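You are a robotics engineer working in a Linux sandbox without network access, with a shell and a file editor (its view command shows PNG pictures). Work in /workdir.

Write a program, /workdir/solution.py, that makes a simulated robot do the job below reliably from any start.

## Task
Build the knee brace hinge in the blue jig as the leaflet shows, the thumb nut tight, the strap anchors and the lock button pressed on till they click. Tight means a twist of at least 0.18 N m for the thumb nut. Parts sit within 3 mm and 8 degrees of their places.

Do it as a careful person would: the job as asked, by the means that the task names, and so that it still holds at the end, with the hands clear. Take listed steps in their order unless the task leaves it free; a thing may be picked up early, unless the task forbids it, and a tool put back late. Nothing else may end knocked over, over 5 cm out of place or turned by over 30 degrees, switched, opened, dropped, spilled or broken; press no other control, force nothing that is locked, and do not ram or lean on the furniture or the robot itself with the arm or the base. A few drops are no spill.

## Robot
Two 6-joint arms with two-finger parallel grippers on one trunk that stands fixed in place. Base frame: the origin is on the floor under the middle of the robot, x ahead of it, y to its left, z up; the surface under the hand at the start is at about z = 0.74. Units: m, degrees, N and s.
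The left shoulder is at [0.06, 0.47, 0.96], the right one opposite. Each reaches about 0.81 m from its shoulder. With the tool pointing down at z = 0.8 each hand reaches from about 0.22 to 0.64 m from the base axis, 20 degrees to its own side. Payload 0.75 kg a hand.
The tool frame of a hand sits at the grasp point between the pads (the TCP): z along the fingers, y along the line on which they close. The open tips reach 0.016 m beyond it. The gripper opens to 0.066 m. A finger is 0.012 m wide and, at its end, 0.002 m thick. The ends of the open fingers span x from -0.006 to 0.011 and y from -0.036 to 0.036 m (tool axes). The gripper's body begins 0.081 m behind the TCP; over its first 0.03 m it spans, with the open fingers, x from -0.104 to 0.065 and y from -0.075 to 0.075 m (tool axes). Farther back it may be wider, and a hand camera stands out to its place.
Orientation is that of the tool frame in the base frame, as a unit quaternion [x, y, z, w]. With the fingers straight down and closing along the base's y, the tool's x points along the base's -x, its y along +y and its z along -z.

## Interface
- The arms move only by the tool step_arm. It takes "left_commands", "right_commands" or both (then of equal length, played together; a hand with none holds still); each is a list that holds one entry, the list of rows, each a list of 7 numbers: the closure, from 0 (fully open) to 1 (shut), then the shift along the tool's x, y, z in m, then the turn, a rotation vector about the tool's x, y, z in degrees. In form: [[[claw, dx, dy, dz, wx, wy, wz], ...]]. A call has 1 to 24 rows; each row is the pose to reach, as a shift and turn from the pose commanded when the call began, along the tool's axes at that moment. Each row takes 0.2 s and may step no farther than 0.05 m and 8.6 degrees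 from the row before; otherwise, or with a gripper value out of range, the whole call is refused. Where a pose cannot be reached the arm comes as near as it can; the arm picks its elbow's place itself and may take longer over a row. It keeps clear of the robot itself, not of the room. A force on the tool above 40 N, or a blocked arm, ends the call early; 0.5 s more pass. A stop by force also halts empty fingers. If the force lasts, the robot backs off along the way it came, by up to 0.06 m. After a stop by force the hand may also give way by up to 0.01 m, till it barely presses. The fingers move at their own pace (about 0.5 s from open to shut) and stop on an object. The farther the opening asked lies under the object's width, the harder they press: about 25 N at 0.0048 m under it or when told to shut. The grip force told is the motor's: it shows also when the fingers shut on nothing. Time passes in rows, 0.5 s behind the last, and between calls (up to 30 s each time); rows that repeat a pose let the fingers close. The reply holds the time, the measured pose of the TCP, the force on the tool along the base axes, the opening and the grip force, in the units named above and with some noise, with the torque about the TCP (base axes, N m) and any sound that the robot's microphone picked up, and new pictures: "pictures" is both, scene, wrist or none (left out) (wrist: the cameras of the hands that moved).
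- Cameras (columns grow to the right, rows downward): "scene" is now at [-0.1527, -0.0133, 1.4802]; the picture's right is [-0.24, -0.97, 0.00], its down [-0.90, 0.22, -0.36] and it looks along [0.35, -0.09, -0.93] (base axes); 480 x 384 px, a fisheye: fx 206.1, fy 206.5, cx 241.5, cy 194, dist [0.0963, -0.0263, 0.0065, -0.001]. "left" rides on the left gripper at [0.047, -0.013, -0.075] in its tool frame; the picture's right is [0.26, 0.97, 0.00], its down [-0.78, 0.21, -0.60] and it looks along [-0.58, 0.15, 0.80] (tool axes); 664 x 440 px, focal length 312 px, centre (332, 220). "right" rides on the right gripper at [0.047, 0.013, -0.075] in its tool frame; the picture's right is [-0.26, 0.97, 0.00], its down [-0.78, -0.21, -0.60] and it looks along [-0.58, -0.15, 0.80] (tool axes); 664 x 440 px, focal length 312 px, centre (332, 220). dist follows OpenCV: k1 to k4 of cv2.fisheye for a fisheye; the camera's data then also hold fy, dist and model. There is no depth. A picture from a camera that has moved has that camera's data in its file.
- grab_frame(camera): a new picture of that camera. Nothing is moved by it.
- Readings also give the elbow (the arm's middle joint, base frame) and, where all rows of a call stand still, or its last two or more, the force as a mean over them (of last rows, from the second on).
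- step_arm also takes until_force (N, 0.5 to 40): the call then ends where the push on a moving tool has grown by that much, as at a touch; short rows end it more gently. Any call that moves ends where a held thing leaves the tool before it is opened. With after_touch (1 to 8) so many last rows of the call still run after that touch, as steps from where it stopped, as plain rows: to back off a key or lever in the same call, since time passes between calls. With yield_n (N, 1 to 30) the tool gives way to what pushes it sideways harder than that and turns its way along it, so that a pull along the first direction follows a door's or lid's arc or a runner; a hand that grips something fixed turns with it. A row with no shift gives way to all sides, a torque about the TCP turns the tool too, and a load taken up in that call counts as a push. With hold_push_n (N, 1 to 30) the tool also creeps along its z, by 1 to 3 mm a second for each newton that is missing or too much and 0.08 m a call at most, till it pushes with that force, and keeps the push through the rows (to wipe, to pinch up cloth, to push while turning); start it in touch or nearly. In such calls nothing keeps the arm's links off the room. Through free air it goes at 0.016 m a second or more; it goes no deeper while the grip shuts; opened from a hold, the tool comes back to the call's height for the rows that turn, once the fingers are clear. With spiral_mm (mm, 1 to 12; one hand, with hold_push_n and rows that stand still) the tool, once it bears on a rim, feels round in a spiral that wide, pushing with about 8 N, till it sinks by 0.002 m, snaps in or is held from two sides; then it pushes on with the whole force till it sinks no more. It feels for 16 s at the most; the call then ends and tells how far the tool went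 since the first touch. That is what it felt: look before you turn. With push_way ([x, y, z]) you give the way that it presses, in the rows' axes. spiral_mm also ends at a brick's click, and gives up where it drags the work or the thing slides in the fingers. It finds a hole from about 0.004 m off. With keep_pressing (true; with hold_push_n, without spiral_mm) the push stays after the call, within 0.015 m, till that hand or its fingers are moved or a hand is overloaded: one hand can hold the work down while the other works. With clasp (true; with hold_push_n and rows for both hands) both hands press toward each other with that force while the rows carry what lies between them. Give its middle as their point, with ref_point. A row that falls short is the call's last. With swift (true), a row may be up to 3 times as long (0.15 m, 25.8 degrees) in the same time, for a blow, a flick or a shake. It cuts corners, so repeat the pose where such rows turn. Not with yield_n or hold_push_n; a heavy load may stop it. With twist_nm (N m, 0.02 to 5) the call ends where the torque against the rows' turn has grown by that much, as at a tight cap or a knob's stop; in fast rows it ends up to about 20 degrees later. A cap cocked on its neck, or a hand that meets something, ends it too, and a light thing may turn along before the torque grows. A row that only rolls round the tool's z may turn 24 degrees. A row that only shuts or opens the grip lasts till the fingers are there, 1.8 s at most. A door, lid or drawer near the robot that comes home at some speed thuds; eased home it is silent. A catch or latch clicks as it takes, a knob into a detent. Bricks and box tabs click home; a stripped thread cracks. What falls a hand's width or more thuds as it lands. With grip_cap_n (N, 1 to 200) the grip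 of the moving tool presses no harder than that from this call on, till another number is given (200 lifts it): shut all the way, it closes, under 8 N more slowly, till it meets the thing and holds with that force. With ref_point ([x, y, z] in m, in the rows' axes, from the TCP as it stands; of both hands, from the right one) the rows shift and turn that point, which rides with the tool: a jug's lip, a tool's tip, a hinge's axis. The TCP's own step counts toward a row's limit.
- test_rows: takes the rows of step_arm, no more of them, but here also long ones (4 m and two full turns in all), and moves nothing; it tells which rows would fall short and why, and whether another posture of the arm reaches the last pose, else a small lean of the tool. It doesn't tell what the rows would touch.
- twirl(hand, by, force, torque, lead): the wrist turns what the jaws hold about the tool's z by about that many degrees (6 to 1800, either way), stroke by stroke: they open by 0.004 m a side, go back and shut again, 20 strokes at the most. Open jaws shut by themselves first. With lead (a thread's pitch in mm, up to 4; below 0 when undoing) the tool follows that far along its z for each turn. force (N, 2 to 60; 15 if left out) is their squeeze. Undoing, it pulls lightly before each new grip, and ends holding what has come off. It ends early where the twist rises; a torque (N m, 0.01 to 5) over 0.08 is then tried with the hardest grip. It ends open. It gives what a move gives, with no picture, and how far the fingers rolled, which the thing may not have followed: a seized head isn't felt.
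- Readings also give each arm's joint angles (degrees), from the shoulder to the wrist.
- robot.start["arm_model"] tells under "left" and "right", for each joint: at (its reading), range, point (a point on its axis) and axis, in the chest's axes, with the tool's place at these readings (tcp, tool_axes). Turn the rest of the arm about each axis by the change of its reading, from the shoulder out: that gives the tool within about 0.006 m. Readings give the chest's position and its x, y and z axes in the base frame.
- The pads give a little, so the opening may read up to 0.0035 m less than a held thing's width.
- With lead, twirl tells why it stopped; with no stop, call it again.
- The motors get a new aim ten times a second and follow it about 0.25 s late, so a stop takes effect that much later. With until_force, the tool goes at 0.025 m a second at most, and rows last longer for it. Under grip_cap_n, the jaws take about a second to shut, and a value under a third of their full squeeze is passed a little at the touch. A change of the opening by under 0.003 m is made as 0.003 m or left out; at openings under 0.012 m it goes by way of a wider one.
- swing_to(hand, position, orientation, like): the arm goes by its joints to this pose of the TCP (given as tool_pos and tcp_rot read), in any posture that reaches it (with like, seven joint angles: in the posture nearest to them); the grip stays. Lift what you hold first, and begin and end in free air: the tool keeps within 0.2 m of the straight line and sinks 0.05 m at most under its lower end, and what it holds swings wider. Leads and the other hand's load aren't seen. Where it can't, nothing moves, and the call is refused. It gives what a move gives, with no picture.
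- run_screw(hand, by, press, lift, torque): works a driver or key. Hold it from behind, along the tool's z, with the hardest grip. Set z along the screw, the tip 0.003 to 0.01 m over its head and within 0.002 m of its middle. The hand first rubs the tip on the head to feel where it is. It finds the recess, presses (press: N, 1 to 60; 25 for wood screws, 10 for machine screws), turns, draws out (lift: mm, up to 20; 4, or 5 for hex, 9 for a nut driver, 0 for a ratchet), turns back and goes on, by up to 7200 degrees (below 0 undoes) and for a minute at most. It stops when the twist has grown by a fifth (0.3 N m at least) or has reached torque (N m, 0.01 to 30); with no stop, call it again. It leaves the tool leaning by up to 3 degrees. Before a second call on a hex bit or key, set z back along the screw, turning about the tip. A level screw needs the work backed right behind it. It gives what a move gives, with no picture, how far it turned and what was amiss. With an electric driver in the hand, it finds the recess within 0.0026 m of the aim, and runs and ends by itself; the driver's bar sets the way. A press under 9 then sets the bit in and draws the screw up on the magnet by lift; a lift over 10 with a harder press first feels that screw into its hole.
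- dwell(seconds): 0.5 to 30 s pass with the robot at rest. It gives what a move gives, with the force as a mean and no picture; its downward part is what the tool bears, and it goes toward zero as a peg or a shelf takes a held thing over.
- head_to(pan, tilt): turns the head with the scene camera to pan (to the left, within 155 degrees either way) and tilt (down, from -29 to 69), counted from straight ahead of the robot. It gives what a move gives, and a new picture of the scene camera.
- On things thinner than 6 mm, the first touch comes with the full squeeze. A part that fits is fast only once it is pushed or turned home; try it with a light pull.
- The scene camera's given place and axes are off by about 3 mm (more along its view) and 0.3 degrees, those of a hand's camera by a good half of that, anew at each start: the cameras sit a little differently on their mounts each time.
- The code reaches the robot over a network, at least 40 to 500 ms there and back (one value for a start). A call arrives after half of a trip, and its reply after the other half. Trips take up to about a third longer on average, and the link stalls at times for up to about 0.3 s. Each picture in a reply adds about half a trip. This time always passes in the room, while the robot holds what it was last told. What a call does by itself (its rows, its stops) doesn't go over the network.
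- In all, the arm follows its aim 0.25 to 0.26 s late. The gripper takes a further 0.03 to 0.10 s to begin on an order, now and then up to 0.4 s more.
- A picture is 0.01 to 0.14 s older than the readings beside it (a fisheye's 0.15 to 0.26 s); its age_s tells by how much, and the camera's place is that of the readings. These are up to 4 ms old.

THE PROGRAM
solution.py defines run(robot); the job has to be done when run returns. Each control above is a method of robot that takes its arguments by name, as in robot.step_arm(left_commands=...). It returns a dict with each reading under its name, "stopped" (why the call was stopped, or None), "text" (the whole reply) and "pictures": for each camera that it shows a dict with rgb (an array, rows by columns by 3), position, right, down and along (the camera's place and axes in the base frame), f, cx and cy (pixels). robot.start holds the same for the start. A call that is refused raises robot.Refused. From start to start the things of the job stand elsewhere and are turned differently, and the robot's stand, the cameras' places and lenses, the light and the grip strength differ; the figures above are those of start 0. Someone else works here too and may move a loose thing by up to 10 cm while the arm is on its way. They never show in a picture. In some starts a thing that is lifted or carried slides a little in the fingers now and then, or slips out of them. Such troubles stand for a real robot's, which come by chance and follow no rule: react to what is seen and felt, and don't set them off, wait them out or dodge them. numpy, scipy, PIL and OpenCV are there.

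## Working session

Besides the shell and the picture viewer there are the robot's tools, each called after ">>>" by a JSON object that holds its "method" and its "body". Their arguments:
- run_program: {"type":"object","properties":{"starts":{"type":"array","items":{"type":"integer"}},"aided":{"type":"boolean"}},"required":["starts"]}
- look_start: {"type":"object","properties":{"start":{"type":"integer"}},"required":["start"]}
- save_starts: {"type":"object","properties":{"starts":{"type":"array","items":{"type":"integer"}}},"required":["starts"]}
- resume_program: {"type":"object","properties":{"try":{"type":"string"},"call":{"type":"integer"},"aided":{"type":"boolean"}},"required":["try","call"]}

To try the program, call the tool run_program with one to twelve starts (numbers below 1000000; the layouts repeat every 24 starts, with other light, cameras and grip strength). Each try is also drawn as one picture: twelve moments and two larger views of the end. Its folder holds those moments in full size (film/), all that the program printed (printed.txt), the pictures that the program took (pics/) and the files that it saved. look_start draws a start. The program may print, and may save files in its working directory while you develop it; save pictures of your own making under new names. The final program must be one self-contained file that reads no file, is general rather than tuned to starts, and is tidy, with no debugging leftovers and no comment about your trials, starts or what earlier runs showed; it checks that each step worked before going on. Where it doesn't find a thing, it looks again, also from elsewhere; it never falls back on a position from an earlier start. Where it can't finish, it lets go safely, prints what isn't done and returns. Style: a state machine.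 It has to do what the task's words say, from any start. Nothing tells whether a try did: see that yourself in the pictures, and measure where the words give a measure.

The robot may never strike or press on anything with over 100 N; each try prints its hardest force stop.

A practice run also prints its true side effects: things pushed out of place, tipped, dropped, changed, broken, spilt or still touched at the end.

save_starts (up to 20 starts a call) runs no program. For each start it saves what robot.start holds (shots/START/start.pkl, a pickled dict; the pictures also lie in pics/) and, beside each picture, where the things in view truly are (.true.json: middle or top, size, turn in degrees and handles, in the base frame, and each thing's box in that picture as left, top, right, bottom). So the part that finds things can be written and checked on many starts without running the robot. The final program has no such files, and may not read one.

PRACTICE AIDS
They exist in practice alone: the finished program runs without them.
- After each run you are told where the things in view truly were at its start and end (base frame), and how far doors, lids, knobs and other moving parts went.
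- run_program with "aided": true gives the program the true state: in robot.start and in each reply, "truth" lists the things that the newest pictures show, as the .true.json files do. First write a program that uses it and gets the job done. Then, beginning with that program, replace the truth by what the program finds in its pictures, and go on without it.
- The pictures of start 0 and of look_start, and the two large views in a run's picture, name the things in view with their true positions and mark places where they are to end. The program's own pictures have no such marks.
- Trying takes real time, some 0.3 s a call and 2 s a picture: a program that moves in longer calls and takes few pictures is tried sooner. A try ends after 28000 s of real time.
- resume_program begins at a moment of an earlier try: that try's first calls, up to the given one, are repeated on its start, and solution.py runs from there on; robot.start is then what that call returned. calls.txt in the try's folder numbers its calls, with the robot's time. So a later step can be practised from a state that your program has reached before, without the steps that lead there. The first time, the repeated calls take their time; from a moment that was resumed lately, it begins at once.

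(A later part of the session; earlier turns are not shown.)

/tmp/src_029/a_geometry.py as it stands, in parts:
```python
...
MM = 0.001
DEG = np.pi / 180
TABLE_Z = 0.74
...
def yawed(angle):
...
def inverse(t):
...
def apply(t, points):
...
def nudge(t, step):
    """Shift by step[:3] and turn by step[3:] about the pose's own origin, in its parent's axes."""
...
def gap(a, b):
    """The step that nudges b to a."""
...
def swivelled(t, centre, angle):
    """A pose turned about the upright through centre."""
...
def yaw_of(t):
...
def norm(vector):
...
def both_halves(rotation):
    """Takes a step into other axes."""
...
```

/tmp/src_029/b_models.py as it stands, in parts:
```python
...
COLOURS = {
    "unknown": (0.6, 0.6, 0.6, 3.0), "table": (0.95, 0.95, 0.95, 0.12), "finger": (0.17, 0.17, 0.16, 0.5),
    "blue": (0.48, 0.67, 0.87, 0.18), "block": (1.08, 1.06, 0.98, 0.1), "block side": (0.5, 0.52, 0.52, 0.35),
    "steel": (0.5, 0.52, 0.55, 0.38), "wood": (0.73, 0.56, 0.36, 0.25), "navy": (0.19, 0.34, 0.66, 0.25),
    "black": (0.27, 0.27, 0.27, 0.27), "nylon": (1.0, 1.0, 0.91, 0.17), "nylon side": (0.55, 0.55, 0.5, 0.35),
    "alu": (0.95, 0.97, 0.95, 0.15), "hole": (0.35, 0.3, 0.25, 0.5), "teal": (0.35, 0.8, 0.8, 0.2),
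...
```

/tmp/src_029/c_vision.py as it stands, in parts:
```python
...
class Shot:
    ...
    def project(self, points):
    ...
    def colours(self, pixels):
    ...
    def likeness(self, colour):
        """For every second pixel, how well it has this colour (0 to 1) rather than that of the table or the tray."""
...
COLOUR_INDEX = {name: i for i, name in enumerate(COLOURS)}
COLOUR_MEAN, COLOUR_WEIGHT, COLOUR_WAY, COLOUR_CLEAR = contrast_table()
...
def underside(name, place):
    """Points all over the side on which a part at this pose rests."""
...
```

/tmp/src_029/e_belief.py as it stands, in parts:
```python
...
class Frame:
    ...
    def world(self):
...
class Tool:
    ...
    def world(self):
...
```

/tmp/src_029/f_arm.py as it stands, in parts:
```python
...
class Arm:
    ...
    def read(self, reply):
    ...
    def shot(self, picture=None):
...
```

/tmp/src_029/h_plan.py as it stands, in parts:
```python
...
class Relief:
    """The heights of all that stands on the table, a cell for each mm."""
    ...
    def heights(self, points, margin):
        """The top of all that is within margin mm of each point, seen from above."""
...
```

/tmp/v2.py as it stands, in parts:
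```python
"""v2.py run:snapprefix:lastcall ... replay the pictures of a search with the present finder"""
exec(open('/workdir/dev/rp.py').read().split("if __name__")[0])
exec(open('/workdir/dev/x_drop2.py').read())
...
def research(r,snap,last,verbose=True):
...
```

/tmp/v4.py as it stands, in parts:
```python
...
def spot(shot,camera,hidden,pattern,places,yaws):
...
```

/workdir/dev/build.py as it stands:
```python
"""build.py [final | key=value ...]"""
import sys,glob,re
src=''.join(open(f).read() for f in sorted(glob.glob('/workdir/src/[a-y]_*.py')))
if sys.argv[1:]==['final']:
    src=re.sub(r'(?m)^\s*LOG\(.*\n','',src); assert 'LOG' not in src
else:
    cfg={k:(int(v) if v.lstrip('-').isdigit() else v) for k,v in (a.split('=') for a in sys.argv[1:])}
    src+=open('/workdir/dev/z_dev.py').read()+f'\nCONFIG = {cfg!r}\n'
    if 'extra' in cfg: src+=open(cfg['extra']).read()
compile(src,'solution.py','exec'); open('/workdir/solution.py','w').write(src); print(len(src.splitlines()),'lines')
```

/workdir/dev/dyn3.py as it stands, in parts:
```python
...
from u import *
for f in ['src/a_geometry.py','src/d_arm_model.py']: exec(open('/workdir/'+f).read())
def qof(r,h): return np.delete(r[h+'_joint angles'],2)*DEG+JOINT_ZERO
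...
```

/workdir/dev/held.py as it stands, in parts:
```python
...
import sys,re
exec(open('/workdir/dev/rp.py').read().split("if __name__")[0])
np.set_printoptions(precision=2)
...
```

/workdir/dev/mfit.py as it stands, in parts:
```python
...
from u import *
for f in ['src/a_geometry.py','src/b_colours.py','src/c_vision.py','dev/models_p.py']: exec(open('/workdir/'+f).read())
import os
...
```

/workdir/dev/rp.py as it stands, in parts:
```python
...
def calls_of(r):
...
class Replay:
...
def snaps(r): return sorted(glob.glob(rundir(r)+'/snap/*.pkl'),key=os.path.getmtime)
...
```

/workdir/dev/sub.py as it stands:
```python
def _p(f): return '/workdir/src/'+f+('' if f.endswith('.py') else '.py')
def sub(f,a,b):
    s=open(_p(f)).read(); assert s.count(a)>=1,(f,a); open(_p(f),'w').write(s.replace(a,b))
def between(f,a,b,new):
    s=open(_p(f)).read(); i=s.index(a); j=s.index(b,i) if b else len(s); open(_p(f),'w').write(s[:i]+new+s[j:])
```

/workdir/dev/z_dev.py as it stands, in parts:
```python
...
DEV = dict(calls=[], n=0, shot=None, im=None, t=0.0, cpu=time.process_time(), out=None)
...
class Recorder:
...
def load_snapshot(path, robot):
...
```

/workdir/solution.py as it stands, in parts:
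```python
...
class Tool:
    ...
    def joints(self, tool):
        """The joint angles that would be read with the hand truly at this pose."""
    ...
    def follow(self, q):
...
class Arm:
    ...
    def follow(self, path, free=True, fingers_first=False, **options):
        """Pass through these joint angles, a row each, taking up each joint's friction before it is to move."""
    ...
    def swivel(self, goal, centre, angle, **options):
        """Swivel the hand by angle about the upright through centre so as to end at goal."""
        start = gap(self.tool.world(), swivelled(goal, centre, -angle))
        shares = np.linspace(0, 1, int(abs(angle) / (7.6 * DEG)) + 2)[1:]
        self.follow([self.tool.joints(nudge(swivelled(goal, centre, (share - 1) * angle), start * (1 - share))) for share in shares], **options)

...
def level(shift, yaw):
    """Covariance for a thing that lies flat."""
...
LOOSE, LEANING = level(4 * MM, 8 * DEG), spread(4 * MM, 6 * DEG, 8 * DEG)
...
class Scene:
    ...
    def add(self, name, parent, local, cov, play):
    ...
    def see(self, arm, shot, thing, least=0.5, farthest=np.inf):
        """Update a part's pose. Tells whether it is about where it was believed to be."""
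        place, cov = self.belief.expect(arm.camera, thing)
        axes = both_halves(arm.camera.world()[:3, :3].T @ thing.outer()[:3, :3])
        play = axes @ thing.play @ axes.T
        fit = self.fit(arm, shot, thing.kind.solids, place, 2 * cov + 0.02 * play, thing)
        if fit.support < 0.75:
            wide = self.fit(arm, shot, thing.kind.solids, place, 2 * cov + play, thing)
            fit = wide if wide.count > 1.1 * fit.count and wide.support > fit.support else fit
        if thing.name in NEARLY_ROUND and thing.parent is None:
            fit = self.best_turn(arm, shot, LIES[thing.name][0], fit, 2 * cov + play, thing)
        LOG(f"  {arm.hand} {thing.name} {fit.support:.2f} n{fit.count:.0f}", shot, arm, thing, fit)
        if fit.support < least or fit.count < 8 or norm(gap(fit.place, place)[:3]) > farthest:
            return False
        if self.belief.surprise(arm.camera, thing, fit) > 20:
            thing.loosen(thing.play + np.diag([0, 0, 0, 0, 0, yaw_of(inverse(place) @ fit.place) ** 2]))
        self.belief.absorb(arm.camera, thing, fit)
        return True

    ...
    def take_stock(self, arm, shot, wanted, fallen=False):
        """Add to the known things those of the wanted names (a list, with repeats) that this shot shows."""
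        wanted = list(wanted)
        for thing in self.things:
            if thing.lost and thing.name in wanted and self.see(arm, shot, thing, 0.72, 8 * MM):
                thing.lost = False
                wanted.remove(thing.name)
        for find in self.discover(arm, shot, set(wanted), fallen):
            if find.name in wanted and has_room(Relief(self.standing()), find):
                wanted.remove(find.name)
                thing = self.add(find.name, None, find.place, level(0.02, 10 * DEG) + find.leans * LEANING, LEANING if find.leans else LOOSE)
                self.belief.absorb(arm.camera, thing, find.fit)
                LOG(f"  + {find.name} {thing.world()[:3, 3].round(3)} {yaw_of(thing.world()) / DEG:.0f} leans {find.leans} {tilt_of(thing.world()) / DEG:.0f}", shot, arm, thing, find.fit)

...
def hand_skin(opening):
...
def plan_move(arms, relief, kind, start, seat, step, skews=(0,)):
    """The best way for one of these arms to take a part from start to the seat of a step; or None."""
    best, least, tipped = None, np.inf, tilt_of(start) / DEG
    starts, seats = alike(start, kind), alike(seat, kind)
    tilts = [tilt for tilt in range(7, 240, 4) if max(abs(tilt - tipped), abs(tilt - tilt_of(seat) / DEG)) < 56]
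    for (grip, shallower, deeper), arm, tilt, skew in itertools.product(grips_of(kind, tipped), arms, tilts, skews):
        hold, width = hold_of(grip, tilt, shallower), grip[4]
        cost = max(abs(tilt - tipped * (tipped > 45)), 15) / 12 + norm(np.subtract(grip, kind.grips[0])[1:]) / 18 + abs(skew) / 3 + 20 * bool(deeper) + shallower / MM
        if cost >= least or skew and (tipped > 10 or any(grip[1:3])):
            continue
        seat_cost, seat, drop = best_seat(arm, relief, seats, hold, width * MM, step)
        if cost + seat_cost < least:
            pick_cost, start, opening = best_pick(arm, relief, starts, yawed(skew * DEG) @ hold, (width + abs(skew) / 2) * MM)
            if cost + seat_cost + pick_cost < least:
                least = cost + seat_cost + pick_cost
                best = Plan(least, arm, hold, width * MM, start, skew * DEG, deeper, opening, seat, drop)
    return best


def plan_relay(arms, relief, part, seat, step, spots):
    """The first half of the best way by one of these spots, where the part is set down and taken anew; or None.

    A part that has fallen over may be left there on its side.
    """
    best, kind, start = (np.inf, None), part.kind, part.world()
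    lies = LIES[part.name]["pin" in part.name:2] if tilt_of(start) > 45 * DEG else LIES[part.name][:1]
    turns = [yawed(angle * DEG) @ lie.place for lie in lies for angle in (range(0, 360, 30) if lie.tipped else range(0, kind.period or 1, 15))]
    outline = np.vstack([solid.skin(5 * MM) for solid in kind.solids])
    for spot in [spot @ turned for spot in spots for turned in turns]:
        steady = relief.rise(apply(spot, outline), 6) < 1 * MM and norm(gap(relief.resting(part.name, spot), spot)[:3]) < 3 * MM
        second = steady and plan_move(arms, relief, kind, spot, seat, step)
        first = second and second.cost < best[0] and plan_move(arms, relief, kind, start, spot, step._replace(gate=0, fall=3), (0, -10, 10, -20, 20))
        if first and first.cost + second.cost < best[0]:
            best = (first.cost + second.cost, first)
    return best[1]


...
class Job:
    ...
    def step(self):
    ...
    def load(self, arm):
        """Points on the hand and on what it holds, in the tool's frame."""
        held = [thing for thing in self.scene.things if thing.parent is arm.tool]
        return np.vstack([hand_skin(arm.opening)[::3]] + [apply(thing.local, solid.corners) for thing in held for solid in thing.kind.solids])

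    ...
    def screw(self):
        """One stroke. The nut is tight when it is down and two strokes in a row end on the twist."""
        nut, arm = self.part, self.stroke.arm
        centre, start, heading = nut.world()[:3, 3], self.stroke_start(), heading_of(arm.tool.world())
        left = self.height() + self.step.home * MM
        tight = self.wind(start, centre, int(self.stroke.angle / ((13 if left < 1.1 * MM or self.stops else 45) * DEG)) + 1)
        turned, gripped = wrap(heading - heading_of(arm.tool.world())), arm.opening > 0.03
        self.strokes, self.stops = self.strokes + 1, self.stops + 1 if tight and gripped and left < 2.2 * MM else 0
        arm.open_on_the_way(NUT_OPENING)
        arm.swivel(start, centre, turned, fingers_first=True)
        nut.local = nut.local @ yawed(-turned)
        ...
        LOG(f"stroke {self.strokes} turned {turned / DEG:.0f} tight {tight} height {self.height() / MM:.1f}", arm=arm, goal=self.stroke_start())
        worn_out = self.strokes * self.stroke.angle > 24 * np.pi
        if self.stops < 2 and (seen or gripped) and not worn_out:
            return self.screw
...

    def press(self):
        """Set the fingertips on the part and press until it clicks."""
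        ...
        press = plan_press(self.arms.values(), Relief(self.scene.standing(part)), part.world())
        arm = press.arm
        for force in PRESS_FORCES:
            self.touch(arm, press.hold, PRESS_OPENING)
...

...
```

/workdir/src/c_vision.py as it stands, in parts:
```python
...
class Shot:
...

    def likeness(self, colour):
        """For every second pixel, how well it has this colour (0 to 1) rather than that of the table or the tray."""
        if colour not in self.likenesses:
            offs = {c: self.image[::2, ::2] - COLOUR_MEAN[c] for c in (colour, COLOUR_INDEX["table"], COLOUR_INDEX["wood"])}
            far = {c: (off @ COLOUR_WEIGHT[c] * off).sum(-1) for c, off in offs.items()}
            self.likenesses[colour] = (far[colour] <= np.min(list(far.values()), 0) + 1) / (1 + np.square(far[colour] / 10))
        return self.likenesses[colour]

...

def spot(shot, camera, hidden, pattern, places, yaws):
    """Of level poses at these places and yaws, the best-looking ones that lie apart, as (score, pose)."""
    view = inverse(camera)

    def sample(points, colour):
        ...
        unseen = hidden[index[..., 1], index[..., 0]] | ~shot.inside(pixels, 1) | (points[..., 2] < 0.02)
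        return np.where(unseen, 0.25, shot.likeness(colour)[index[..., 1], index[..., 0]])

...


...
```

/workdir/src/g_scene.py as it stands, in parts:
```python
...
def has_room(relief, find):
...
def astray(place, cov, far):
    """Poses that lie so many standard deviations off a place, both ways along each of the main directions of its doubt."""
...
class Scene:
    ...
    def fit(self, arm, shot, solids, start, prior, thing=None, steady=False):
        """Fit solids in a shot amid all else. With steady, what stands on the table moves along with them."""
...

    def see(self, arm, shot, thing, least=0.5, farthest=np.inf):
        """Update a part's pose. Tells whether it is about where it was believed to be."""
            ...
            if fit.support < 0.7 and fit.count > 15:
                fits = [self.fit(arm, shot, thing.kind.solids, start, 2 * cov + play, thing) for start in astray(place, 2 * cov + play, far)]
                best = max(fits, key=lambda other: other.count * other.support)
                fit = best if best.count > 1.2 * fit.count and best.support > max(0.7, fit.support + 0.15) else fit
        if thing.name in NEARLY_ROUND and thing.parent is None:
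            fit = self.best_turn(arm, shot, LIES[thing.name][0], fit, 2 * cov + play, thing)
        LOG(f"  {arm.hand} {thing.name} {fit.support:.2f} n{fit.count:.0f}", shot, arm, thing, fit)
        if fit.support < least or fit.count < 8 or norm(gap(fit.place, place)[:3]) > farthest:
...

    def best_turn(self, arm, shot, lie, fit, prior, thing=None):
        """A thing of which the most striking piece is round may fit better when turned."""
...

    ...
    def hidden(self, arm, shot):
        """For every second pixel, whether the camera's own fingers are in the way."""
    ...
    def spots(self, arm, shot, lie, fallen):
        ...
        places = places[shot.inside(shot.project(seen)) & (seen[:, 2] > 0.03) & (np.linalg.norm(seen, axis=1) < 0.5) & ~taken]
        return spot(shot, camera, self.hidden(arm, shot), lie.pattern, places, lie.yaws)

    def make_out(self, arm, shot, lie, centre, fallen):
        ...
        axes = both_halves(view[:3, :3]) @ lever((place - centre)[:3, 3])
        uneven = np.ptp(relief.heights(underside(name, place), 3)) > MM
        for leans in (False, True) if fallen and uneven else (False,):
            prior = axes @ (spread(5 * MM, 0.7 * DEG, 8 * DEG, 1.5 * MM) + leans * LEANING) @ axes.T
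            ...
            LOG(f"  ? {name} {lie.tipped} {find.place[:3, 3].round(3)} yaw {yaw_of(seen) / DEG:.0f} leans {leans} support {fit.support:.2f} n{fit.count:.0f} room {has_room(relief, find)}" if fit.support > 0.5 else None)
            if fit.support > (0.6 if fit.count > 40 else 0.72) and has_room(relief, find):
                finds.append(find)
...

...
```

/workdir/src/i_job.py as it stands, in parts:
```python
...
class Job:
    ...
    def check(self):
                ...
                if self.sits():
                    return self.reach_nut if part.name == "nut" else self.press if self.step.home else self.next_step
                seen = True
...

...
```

```bash
cd /workdir; python3 - <<'E'
exec(open('dev/sub.py').read())
sub('c_vision','''    def likeness(self, colour):
        """For every second pixel, how well it has this colour (0 to 1) rather than that of the table or the tray."""
        if colour not in self.likenesses:
            offs = {c: self.image[::2, ::2] - COLOUR_MEAN[c] for c in (colour, COLOUR_INDEX["table"], COLOUR_INDEX["wood"])}
            far = {c: (off @ COLOUR_WEIGHT[c] * off).sum(-1) for c, off in offs.items()}
            self.likenesses[colour] = (far[colour] <= np.min(list(far.values()), 0) + 1) / (1 + np.square(far[colour] / 10))
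        return self.likenesses[colour]''','''    def likeness(self, colour, ground):
        """For every second pixel, how well it has this colour (0 to 1) rather than that of the ground or of the tray."""
        if (colour, ground) not in self.likenesses:
            offs = {c: self.image[::2, ::2] - COLOUR_MEAN[c] for c in (colour, COLOUR_INDEX[ground], COLOUR_INDEX["wood"])}
            far = {c: (off @ COLOUR_WEIGHT[c] * off).sum(-1) for c, off in offs.items()}
            self.likenesses[colour, ground] = (far[colour] <= np.min(list(far.values()), 0) + 1) / (1 + np.square(far[colour] / 10))
        return self.likenesses[colour, ground]''')
sub('c_vision','''def spot(shot, camera, hidden, pattern, places, yaws):
    """Of level poses at these places and yaws, the best-looking ones that lie apart, as (score, pose)."""
    view = inverse(camera)
''','''def spot(shot, camera, hidden, lie, places, ground):
    """Of these places on a ground, the ones that lie apart and look most like a part, as (score, pose of its pattern)."""
    view, pattern, yaws = inverse(camera), lie.pattern, lie.yaws
''')
sub('c_vision','shot.likeness(colour)[index','shot.likeness(colour, ground)[index')
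sub('g_scene','''        return spot(shot, camera, self.hidden(arm, shot), lie.pattern, places, lie.yaws)''','''        hidden, on_tray = self.hidden(arm, shot), Relief([self.tray]).heights(places, 0) > TABLE_Z
        return spot(shot, camera, hidden, lie, places[on_tray], "wood") + spot(shot, camera, hidden, lie, places[~on_tray], "table")''')
sub('g_scene','''        uneven = np.ptp(relief.heights(underside(name, place), 3)) > MM
        for leans in (False, True) if fallen and uneven else (False,):''','''        uneven = fallen and np.ptp(relief.heights(underside(name, place), 3)) > MM
        for leans in (False, True) if uneven else (False,):''')
sub('g_scene','''            if fit.support > (0.6 if fit.count > 40 else 0.72) and has_room(relief, find):''','''            afloat = uneven and not leans and abs(seen[2, 3] - centre[2, 3]) > 3 * MM
            if fit.support > (0.6 if fit.count > 40 else 0.72) and has_room(relief, find) and not afloat:''')
E
(N=6 python3 /tmp/v2.py 1:252:260 12:249:263 > /tmp/o1 2>&1 &); N=7 python3 /tmp/v2.py 10:449:470 6:501:520 2>&1 | cut -c1-160; sleep 5; cut -c1-160 /tmp/o1
for d in runs/02[46789]_start*; do awk -v d=$(basename $d) '/opening .* of/{n++} /== .* step/{s=$0; sub(/.* step /,"",s); sub(/ cpu.*/,"",s)} /held thing left the tool; the/{printf "%s:step%s/grasp%d ", d, s, n}' $d/log.txt; done | sed 's/_start/_/g'
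```

```text
===== 10:449:470
[452 0.0] score 0.31 plain 1.00
[452 0.0] ? plate 0 [ 0.426 -0.172 0.754] yaw -9 leans True support 0.96 n108 room True
[452 0.0] score 0.30 plain 1.00
[452 0.0] + plate [ 0.426 -0.172 0.754] -9 leans True 10 | seen [ 425.9 -172.2 754.1] true [0.435, -0.17] foot 0.744 yaw -98.0 tilt 11
[455 0.0] left plate 0.94 n80 | seen [ 425.9 -171.5 753. ] true [0.435, -0.17] foot 0.744 yaw -98.0 tilt 11
[458 0.0] right plate 0.94 n99 | seen [ 425.7 -171.6 753.6] true [0.435, -0.17] foot 0.744 yaw -98.0 tilt 11
[461 0.0] left plate 0.93 n86 | seen [ 426.2 -171.5 753. ] true [0.435, -0.17] foot 0.744 yaw -98.0 tilt 11
   PLAN relay 0 right cost 8.9 q [ 48.  43. 102. -71.  21.  97.] seat q [ 46.  75.  33. -26.  33.  40.] open 66 lean 33 -> 43 0s
===== 6:501:520
[504 0.0] score 0.39 plain 1.00
[504 0.0] ? plate 0 [ 0.426 -0.164 0.757] yaw 2 leans True support 0.97 n102 room True
[504 0.0] score 0.38 plain 1.00
[504 0.0] + plate [ 0.426 -0.164 0.757] 2 leans True 16 | seen [ 425.9 -163.8 756.3] true [0.43, -0.162] foot 0.743 yaw -86.0 tilt 17
[507 0.0] left plate 0.94 n87 | seen [ 425.8 -163.6 756.1] true [0.43, -0.162] foot 0.743 yaw -86.0 tilt 17
[510 0.0] right plate 0.95 n96 | seen [ 425.8 -163.7 756.2] true [0.43, -0.162] foot 0.743 yaw -86.0 tilt 17
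[513 0.0] left plate 0.89 n82 | seen [ 426.1 -163.6 756.1] true [0.43, -0.162] foot 0.743 yaw -86.0 tilt 17
   PLAN relay 0 right cost 7.7 q [  32.   43.  102.   71.   22. -101.] seat q [ 36.  75.  37.  49.  31. -65.] open 66 lean 34 -> 51 0s
===== 1:252:260
[254 0.0] ? thigh bar 0 [0.446 0.044 0.747] yaw -1 leans False support 0.96 n125 room True
[254 0.0] ? thigh bar 0 [0.446 0.045 0.758] yaw -1 leans True support 0.92 n122 room True
[254 0.0] score 0.62 plain 0.76
[254 0.0] + thigh bar [0.446 0.045 0.758] -1 leans True 6 | seen [446. 44.5 757.6] true [0.451, 0.152] foot 0.758 yaw -91.0 tilt 0
[257 0.0] left thigh bar 0.98 n127 | seen [445.2 44.4 757.8] true [0.451, 0.152] foot 0.758 yaw -91.0 tilt 0
[260 0.0] left thigh bar 0.72 n105 | seen [446.2 44.6 757.6] true [0.451, 0.152] foot 0.758 yaw -91.0 tilt 0
   PLAN relay 0 left cost 7.6 q [  24.   47.   93.   53.   36. -115.] seat q [ 22.  70.  43.  35.  58. -87.] open 34 lean 35 -> 35 0s
===== 12:249:263
[257 0.0] ? thigh bar 0 [0.474 0.056 0.747] yaw -1 leans False support 0.76 n126 room True
[257 0.0] ? thigh bar 0 [0.473 0.056 0.758] yaw -1 leans True support 0.70 n97 room True
[257 0.0] score 0.55 plain 1.00
[257 0.0] + thigh bar [0.473 0.056 0.758] -1 leans True 2 | seen [473.2 55.5 757.6] true [0.473, 0.158] foot 0.758 yaw -91.0 tilt 0
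[260 0.0] left thigh bar 0.97 n108 | seen [472.4 55.8 758.1] true [0.473, 0.158] foot 0.758 yaw -91.0 tilt 0
[263 0.0] left thigh bar 0.75 n103 | seen [473.7 55.3 757.1] true [0.473, 0.158] foot 0.758 yaw -91.0 tilt 0
   PLAN relay 0 left cost 7.6 q [  20.   51.   86.   53.   43. -111.] seat q [ 20.  71.  40.  39.  62. -87.] open 34 lean 35 -> 35 0s
024_1:step1/grasp2 024_1:step7/grasp10 024_2:step1/grasp2 024_2:step3/grasp5 024_4:step7/grasp8 024_4:step14/grasp16 026_7:step5/grasp6 027_13:step9/grasp10 027_14:step9/grasp10 027_15:step5/grasp6 027_7:step3/grasp4 028_11:step0/grasp6 029_11:step5/grasp7 029_12:step3/grasp5 029_2:step2/grasp3 029_4:step9/grasp17 029_4:step9/grasp18 029_4:step9/grasp19 029_6:step1/grasp2 
```

```bash
cd /workdir; cat > /tmp/v4.py <<'E'
src=open('/tmp/v2.py').read(); exec(src[:src.rindex("if __name__")])
_spot=spot
def spot(shot,camera,hidden,lie,places,ground):
    f=_spot(shot,camera,hidden,lie,places,ground); print(DEV['n'],ground,[(round(float(s),2),T[:3,3].round(3).tolist(),round(yaw_of(T)/DEG)) for s,T in f][:3]); 
    if ground=='wood':
        p=shot.project(apply(inverse(camera),np.array([[.436,-.172,.762],[.426,-.16,.762],[.43,-.185,.762]]))); c=shot.colours(p[None])[0]; print(c.round(2), shot.likeness(lie.pattern.main,ground)[tuple((p[:,::-1]/2).astype(int).T)], list(COLOURS)[lie.pattern.main], np.bincount(lie.pattern.colours).nonzero(), np.bincount(lie.pattern.colours).max())
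    return f
job,part=research('029_start10','449_search',452,False)
E
python3 /tmp/v4.py 2>&1 | cut -c1-250
```

```text
452 wood [(0.84, [0.428, -0.172, 0.747], 84), (0.44, [0.452, -0.176, 0.747], -156), (0.35, [0.404, -0.168, 0.747], 36)]
[[0.92 0.92 0.92]
 [0.91 0.92 0.91]
 [0.93 0.94 0.92]] [0.9207 0.9376 0.8936] grey (array([16]),) 70
452 table [(0.74, [0.664, -0.068, 0.74], 72), (0.7, [0.644, -0.076, 0.752], -48), (0.68, [0.552, -0.092, 0.778], 96)]
```

```bash
cd /workdir; cat > /tmp/w2.py <<'E'
"""per-snapshot replay: where does the multi-start change a fit?"""
src=open('/workdir/dev/rp.py').read().split("if __name__")[0]; exec(src)
import inspect,re,textwrap
code=open('/workdir/src/g_scene.py').read(); i=code.index('    def see(self'); j=code.index('    def best_turn')
body=textwrap.dedent(code[i:j]).replace("fit = best if best.count > 1.2","old = fit; fit = best if best.count > 1.2").replace("0.15) else fit\n","0.15) else fit\n            TRIED.append(1)\n            if fit is best: print(R, DEV['n'], STATE, thing.name, far, f'{old.support:.2f} n{old.count:.0f} -> {fit.support:.2f} n{fit.count:.0f}', (both_halves(arm.camera.world()[:3,:3])@gap(fit.place,place)/([MM]*3+[DEG]*3)).round(1),flush=True)\n")
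exec(body); Scene.see=see; TRIED=[]
out='/tmp/rp%d'%os.getpid(); os.makedirs(out); os.chdir(out)
def LOG(*a,**k): pass
for R in sys.argv[1:]:
    C=calls_of(R); S=snaps(R); t0=time.process_time(); TRIED.clear()
    for f,g in zip(S,S[1:]):
        n0,n1=[int(os.path.basename(x).split('_')[0]) for x in (f,g)]; STATE=os.path.basename(f).split('_',1)[1][:-4]
        if STATE not in('pick','place','check','press','screw','reach_nut') or n1==n0: continue
        rp=Replay.__new__(Replay); rp.C=[c for c in C if n0<c[0]<=n1]; rp.start=None
        job,state,DEV['n']=load_snapshot(f,Recorder(rp)); DEV['calls']=[]
        try: getattr(job,state)()
        except (StopIteration,Interrupted,RuntimeError): pass
    print(R,'tried',len(TRIED),'cpu',round(time.process_time()-t0),flush=True)
E
(timeout 400 python3 /tmp/w2.py 027_start10 027_start13 > /tmp/o1 2>&1 &); timeout 400 python3 /tmp/w2.py 027_start16 027_start18 2>&1 | cut -c1-140; sleep 8; cut -c1-140 /tmp/o1; grep -h "sits washer" runs/02[679]_start*/log.txt | sed -E 's/.*\[ *[-0-9.]+ +[-0-9.]+ +([-0-9.]+) *\].*/\1/' | sort -n | awk '{a[NR]=$1} END{print NR, a[1],a[2],a[3],a[int(NR/2)],a[NR-2],a[NR]}'
```

```text
027_start16 tried 24 cpu 65
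027_start18 tried 36 cpu 63
Traceback (most recent call last):
  File "/tmp/w2.py", line 16, in <module>
    try: getattr(job,state)()
         ~~~~~~~~~~~~~~~~~~^^
  File "/workdir/src/i_job.py", line 372, in pick
    if not (in_place() and self.come_down(arm, grasp, lambda: GRIP_POINT, 1.2 * MM, in_place)):
            ~~~~~~~~^^
  File "/workdir/src/i_job.py", line 366, in in_place
    part.lost = not self.scene.look(arm, part)[0]
                    ~~~~~~~~~~~~~~~^^^^^^^^^^^
  File "/workdir/src/g_scene.py", line 121, in look
    shot = self.photograph(arm)
  File "/workdir/src/g_scene.py", line 117, in photograph
    shot.anchored = any([self.see_fixture(arm, shot, fixture) for fixture in (self.jig, self.tray)])
                         ~~~~~~~~~~~~~~~~^^^^^^^^^^^^^^^^^^^^
  File "/workdir/src/g_scene.py", line 81, in see_fixture
    fixture.loosen(fixture.play)
    ~~~~~~~~~~~~~~^^^^^^^^^^^^^^
  File "/workdir/src/e_belief.py", line 76, in loosen
    self.belief.cov[self.rows, self.rows] += cov
numpy._core._exceptions._UFuncOutputCastingError: Cannot cast ufunc 'add' output from dtype('O') to dtype('float64') with casting rule 'same
84 -0.3 -0.2 -0.2 0.1 0.5 0.6
```

```bash
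cd /workdir; python3 dev/fake.py 3 2>&1 | tail -2; python3 /tmp/v1.py 027_start12 2>&1 | tail -1; python3 dev/build.py final; python3 -m pyflakes solution.py 2>&1 | head; python3 - <<'E'
import ast,re,collections
s=open('/workdir/solution.py').read(); t=ast.parse(s)
names=collections.Counter(re.findall(r'[A-Za-z_]\w*',s))
for n in ast.walk(t):
    if isinstance(n,(ast.FunctionDef,ast.ClassDef)) and names[n.name]<2: print('unused def',n.name)
    if isinstance(n,ast.FunctionDef):
        st={x.id for x in ast.walk(n) if isinstance(x,ast.Name) and isinstance(x.ctx,ast.Store)}|{a.arg for a in n.args.args}; ld={x.id for x in ast.walk(n) if isinstance(x,ast.Name) and isinstance(x.ctx,ast.Load)}
        if st-ld-{'_','self'}: print(n.name,'unused',st-ld-{'_','self'})
for n in t.body:
    if isinstance(n,ast.Assign):
        for x in ast.walk(n.targets[0]):
            if isinstance(x,ast.Name) and names[x.id]<2: print('unused const',x.id)
for a in set(re.findall(r'self\.(\w+)',s)):
    if names[a]<2: print('attr once',a)
print(max(map(len,s.split('\n'))), sum(len(l)>140 for l in s.split('\n')), re.findall(r'open\(|pickle|truth|print\(',s))
E
head -20 solution.py
```

```text
The hinge is built.
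t 785.8 calls 420 upsets 0
027_start12 done n 11 of 11 missing [] worst diff 1.6 cpu 5
2149 lines
python3.13: No module named pyflakes
166 7 ['print(']
import itertools
from collections import namedtuple

import cv2
import numpy as np
from scipy.optimize import linprog
from scipy.spatial import ConvexHull
from scipy.spatial.transform import Rotation

MM = 0.001
DEG = np.pi / 180
TABLE_Z = 0.74
DOWN = np.array([0.0, 0.0, -1.0])
HANDS = ("left", "right")
SIDE = {"left": 1.0, "right": -1.0}


# ---------------------------------------------------------------- poses (4 x 4 matrices)

def turn(vector):
```

```bash
cd /workdir; ls runs/029_start2; head -c 1500 runs/029_start2/calls.txt; echo; sed -n '86,90p' runs/029_start2/calls.txt | cut -c1-400; ls runs/029_start2/pics | head -5; cat runs/029_start2/pics/$(ls runs/029_start2/pics | grep -v true | grep json | sed -n 8p) | head -c 700; awk 'length>140{print FILENAME": "FNR": "length}' src/*.py | head -30
```

```text
calls.pkl
calls.txt
film
film.png
log.txt
ov
pics
printed.txt
snap
solution.py
1 1.8 s swing_to
2 3.9 s swing_to
3 5.4 s head_to
4 9.8 s step_arm
5 10.2 s grab_frame
6 14.3 s step_arm
7 14.6 s grab_frame
8 20.4 s step_arm
9 20.8 s grab_frame
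10 24.7 s step_arm
11 25.0 s grab_frame
12 29.5 s step_arm
13 29.8 s grab_frame
14 33.5 s step_arm
15 33.9 s grab_frame
16 41.9 s step_arm
17 46.7 s step_arm
18 47.1 s grab_frame
19 50.0 s step_arm
20 50.4 s grab_frame
21 51.9 s step_arm
22 53.1 s step_arm
23 54.4 s step_arm
24 55.5 s step_arm
25 56.5 s step_arm
26 58.0 s step_arm
27 59.8 s step_arm
28 65.7 s step_arm
29 71.2 s step_arm
30 71.6 s grab_frame
31 74.4 s step_arm
32 74.7 s grab_frame
33 76.2 s step_arm
34 77.5 s step_arm
35 79.8 s step_arm
36 81.2 s step_arm
37 82.3 s step_arm
38 83.4 s step_arm
39 85.7 s step_arm
40 86.0 s grab_frame
41 87.6 s step_arm
42 88.8 s step_arm
43 90.5 s step_arm
44 91.6 s step_arm
45 91.9 s grab_frame
46 93.6 s step_arm
47 95.4 s step_arm
48 97.7 s step_arm
49 98.0 s grab_frame
50 102.7 s step_arm
51 103.1 s grab_frame
52 106.0 s step_arm
53 106.3 s grab_frame
54 107.8 s step_arm
55 109.0 s step_arm
56 110.3 s step_arm
57 111.5 s step_arm
58 113.5 s step_arm
59 115.4 s step_arm
60 119.0 s step_arm
61 119.4 s grab_frame
62 122.3 s step_arm
63 122.7 s grab_frame
64 124.2 s step_arm
65 125.5 s step_arm
66 127.7 s step_arm
67 129.0 s step_arm
68 130.3 s step_arm
69 131.8 s step_arm
70 132.8 s step_arm
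71 133.1 s grab_frame
72 134.8 s step_arm
73 136.6 s step_arm
74 139.0 s step_arm
75 139.3 s grab_frame
76 145.5 s step_arm
77 15
86 162.5 s step_arm
87 166.8 s step_arm
88 172.6 s step_arm
89 174.2 s step_arm
90 176.0 s step_arm
000_left.json
000_left.png
000_right.json
000_right.png
000_scene.json
{"position": [0.319, 0.3894, 1.0164], "right": [-0.0685, 0.9969, -0.0378], "down": [0.7993, 0.0776, 0.5959], "along": [0.597, 0.0106, -0.8022], "f": 312.5, "cx": 332.0, "cy": 220.0, "age_s": 0.046}src/f_arm.py: 158: 144
src/g_scene.py: 96: 141
src/g_scene.py: 155: 219
src/g_scene.py: 185: 141
src/g_scene.py: 187: 187
src/h_plan.py: 130: 166
src/h_plan.py: 149: 143
src/h_plan.py: 154: 149
src/i_job.py: 100: 142
src/i_job.py: 222: 166
src/i_job.py: 338: 247
src/i_job.py: 488: 144
```

```bash
cd /workdir; python3 - <<'E'
exec(open('dev/sub.py').read())
s=open('src/a_geometry.py').read()
open('src/a_geometry.py','w').write('''"""Builds the knee brace hinge in the blue jig, in the leaflet's order.

The parts, the jig, the tray and the fingers are known by their shapes. Their edges are laid on the hand cameras'
pictures, and one filter keeps track of where everything is and of how far the arms' readings are off. The job itself
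is the state machine Job at the end of this file: survey, then for each part choose, pick, place, release and check,
with screw for the nut and press for the button and the anchors. A part that is lost is searched for and taken anew.
"""
'''+s)
sub('f_arm','''        self.follow([self.tool.joints(nudge(swivelled(goal, centre, (share - 1) * angle), start * (1 - share))) for share in shares], **options)''',
'''        tools = [nudge(swivelled(goal, centre, (share - 1) * angle), start * (1 - share)) for share in shares]
        self.follow([self.tool.joints(tool) for tool in tools], **options)''')
sub('g_scene','''                fits = [self.fit(arm, shot, thing.kind.solids, start, 2 * cov + play, thing) for start in astray(place, 2 * cov + play, far)]''',
'''                fits = [self.fit(arm, shot, thing.kind.solids, start, doubt, thing) for start in astray(place, doubt, far)]''')
sub('g_scene','''        play = axes @ thing.play @ axes.T
''','''        play = axes @ thing.play @ axes.T
        doubt = 2 * cov + play
''')
sub('g_scene','place, 2 * cov + play, thing)','place, doubt, thing)')
sub('g_scene','fit, 2 * cov + play, thing)','fit, doubt, thing)')
sub('g_scene','''                thing = self.add(find.name, None, find.place, level(0.02, 10 * DEG) + find.leans * LEANING, LEANING if find.leans else LOOSE)''',
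'''                doubt = level(0.02, 10 * DEG) + find.leans * LEANING
                thing = self.add(find.name, None, find.place, doubt, LEANING if find.leans else LOOSE)''')
sub('h_plan','''        cost = max(abs(tilt - tipped * (tipped > 45)), 15) / 12 + norm(np.subtract(grip, kind.grips[0])[1:]) / 18 + abs(skew) / 3 + 20 * bool(deeper) + shallower / MM
''','''        cost = max(abs(tilt - tipped * (tipped > 45)), 15) / 12 + norm(np.subtract(grip, kind.grips[0])[1:]) / 18
        cost += abs(skew) / 3 + 20 * bool(deeper) + shallower / MM
''')
sub('h_plan','''    turns = [yawed(angle * DEG) @ lie.place for lie in lies for angle in (range(0, 360, 30) if lie.tipped else range(0, kind.period or 1, 15))]
''','''    turns = [yawed(angle * DEG) @ lie.place for lie in lies
             for angle in (range(0, 360, 30) if lie.tipped else range(0, kind.period or 1, 15))]
    stopover = step._replace(gate=0, fall=3)
''')
sub('h_plan','start, spot, step._replace(gate=0, fall=3), (0,','start, spot, stopover, (0,')
sub('i_job','''        return np.vstack([hand_skin(arm.opening)[::3]] + [apply(thing.local, solid.corners) for thing in held for solid in thing.kind.solids])''',
'''        corners = [apply(thing.local, solid.corners) for thing in held for solid in thing.kind.solids]
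        return np.vstack([hand_skin(arm.opening)[::3], *corners])''')
sub('i_job','''        arm = press.arm
''','''        if press is None:
            return self.give_up
        arm = press.arm
''')
sub('i_job','self.strokes * self.stroke.angle > 24 * np.pi','self.strokes * max(self.stroke.angle, 30 * DEG) > 24 * np.pi')
E
python3 dev/fake.py 5 0.01 2>&1 | tail -2; python3 /tmp/w1.py 029_start6 531_place 535 plate;  python3 /tmp/v1.py 027_start11 2>&1 | tail -1; python3 dev/build.py final; awk 'length>140' solution.py | wc -l; grep -n "def see(" -A24 solution.py; rm -rf /tmp/src_030; cp -r src /tmp/src_030; cp solution.py /tmp/final_030.py
```

```text
The hinge is built.
t 889.9999999999993 calls 482 upsets 8
[533 0.0] right plate 0.90 n129 d [ 1. -0.3 -2.4 -11.9 -3.5 -0.1] s 279 | seen [586.5 -21.7 830.6] true [0.589, -0.02] foot 0.823 yaw -90.0 tilt 13
[535 0.0] right plate 0.92 n127 d [-0. -0.3 0.2 -0.1 -0.2 -0.1] s 1 | seen [598.5 5.1 816.1] true [0.601, 0.007] foot 0.808 yaw -90.0 tilt 12
027_start11 done n 17 of 17 missing [] worst diff 1.8 cpu 7
2165 lines
0
1254:    def see(self, arm, shot, thing, least=0.5, farthest=np.inf):
1255-        """Update a part's pose. Tells whether it is about where it was believed to be."""
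1256-        place, cov = self.belief.expect(arm.camera, thing)
1257-        axes = both_halves(arm.camera.world()[:3, :3].T @ thing.outer()[:3, :3])
1258-        play = axes @ thing.play @ axes.T
1259-        doubt = 2 * cov + play
1260-        fit = self.fit(arm, shot, thing.kind.solids, place, 2 * cov + 0.02 * play, thing)
1261-        if fit.support < 0.75:
1262-            wide = self.fit(arm, shot, thing.kind.solids, place, doubt, thing)
1263-            fit = wide if wide.count > 1.1 * fit.count and wide.support > fit.support else fit
1264-        for far in (1.7, 3.2):
1265-            if fit.support < 0.7 and fit.count > 15:
1266-                fits = [self.fit(arm, shot, thing.kind.solids, start, doubt, thing) for start in astray(place, doubt, far)]
1267-                best = max(fits, key=lambda other: other.count * other.support)
1268-                fit = best if best.count > 1.2 * fit.count and best.support > max(0.7, fit.support + 0.15) else fit
1269-        if thing.name in NEARLY_ROUND and thing.parent is None:
1270-            fit = self.best_turn(arm, shot, LIES[thing.name][0], fit, doubt, thing)
1271-        if fit.support < least or fit.count < 8 or norm(gap(fit.place, place)[:3]) > farthest:
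1272-            return False
1273-        if self.belief.surprise(arm.camera, thing, fit) > 20:
1274-            thing.loosen(thing.play + np.diag([0, 0, 0, 0, 0, yaw_of(inverse(place) @ fit.place) ** 2]))
1275-        self.belief.absorb(arm.camera, thing, fit)
1276-        return True
1277-
1278-    def best_turn(self, arm, shot, lie, fit, prior, thing=None):
```

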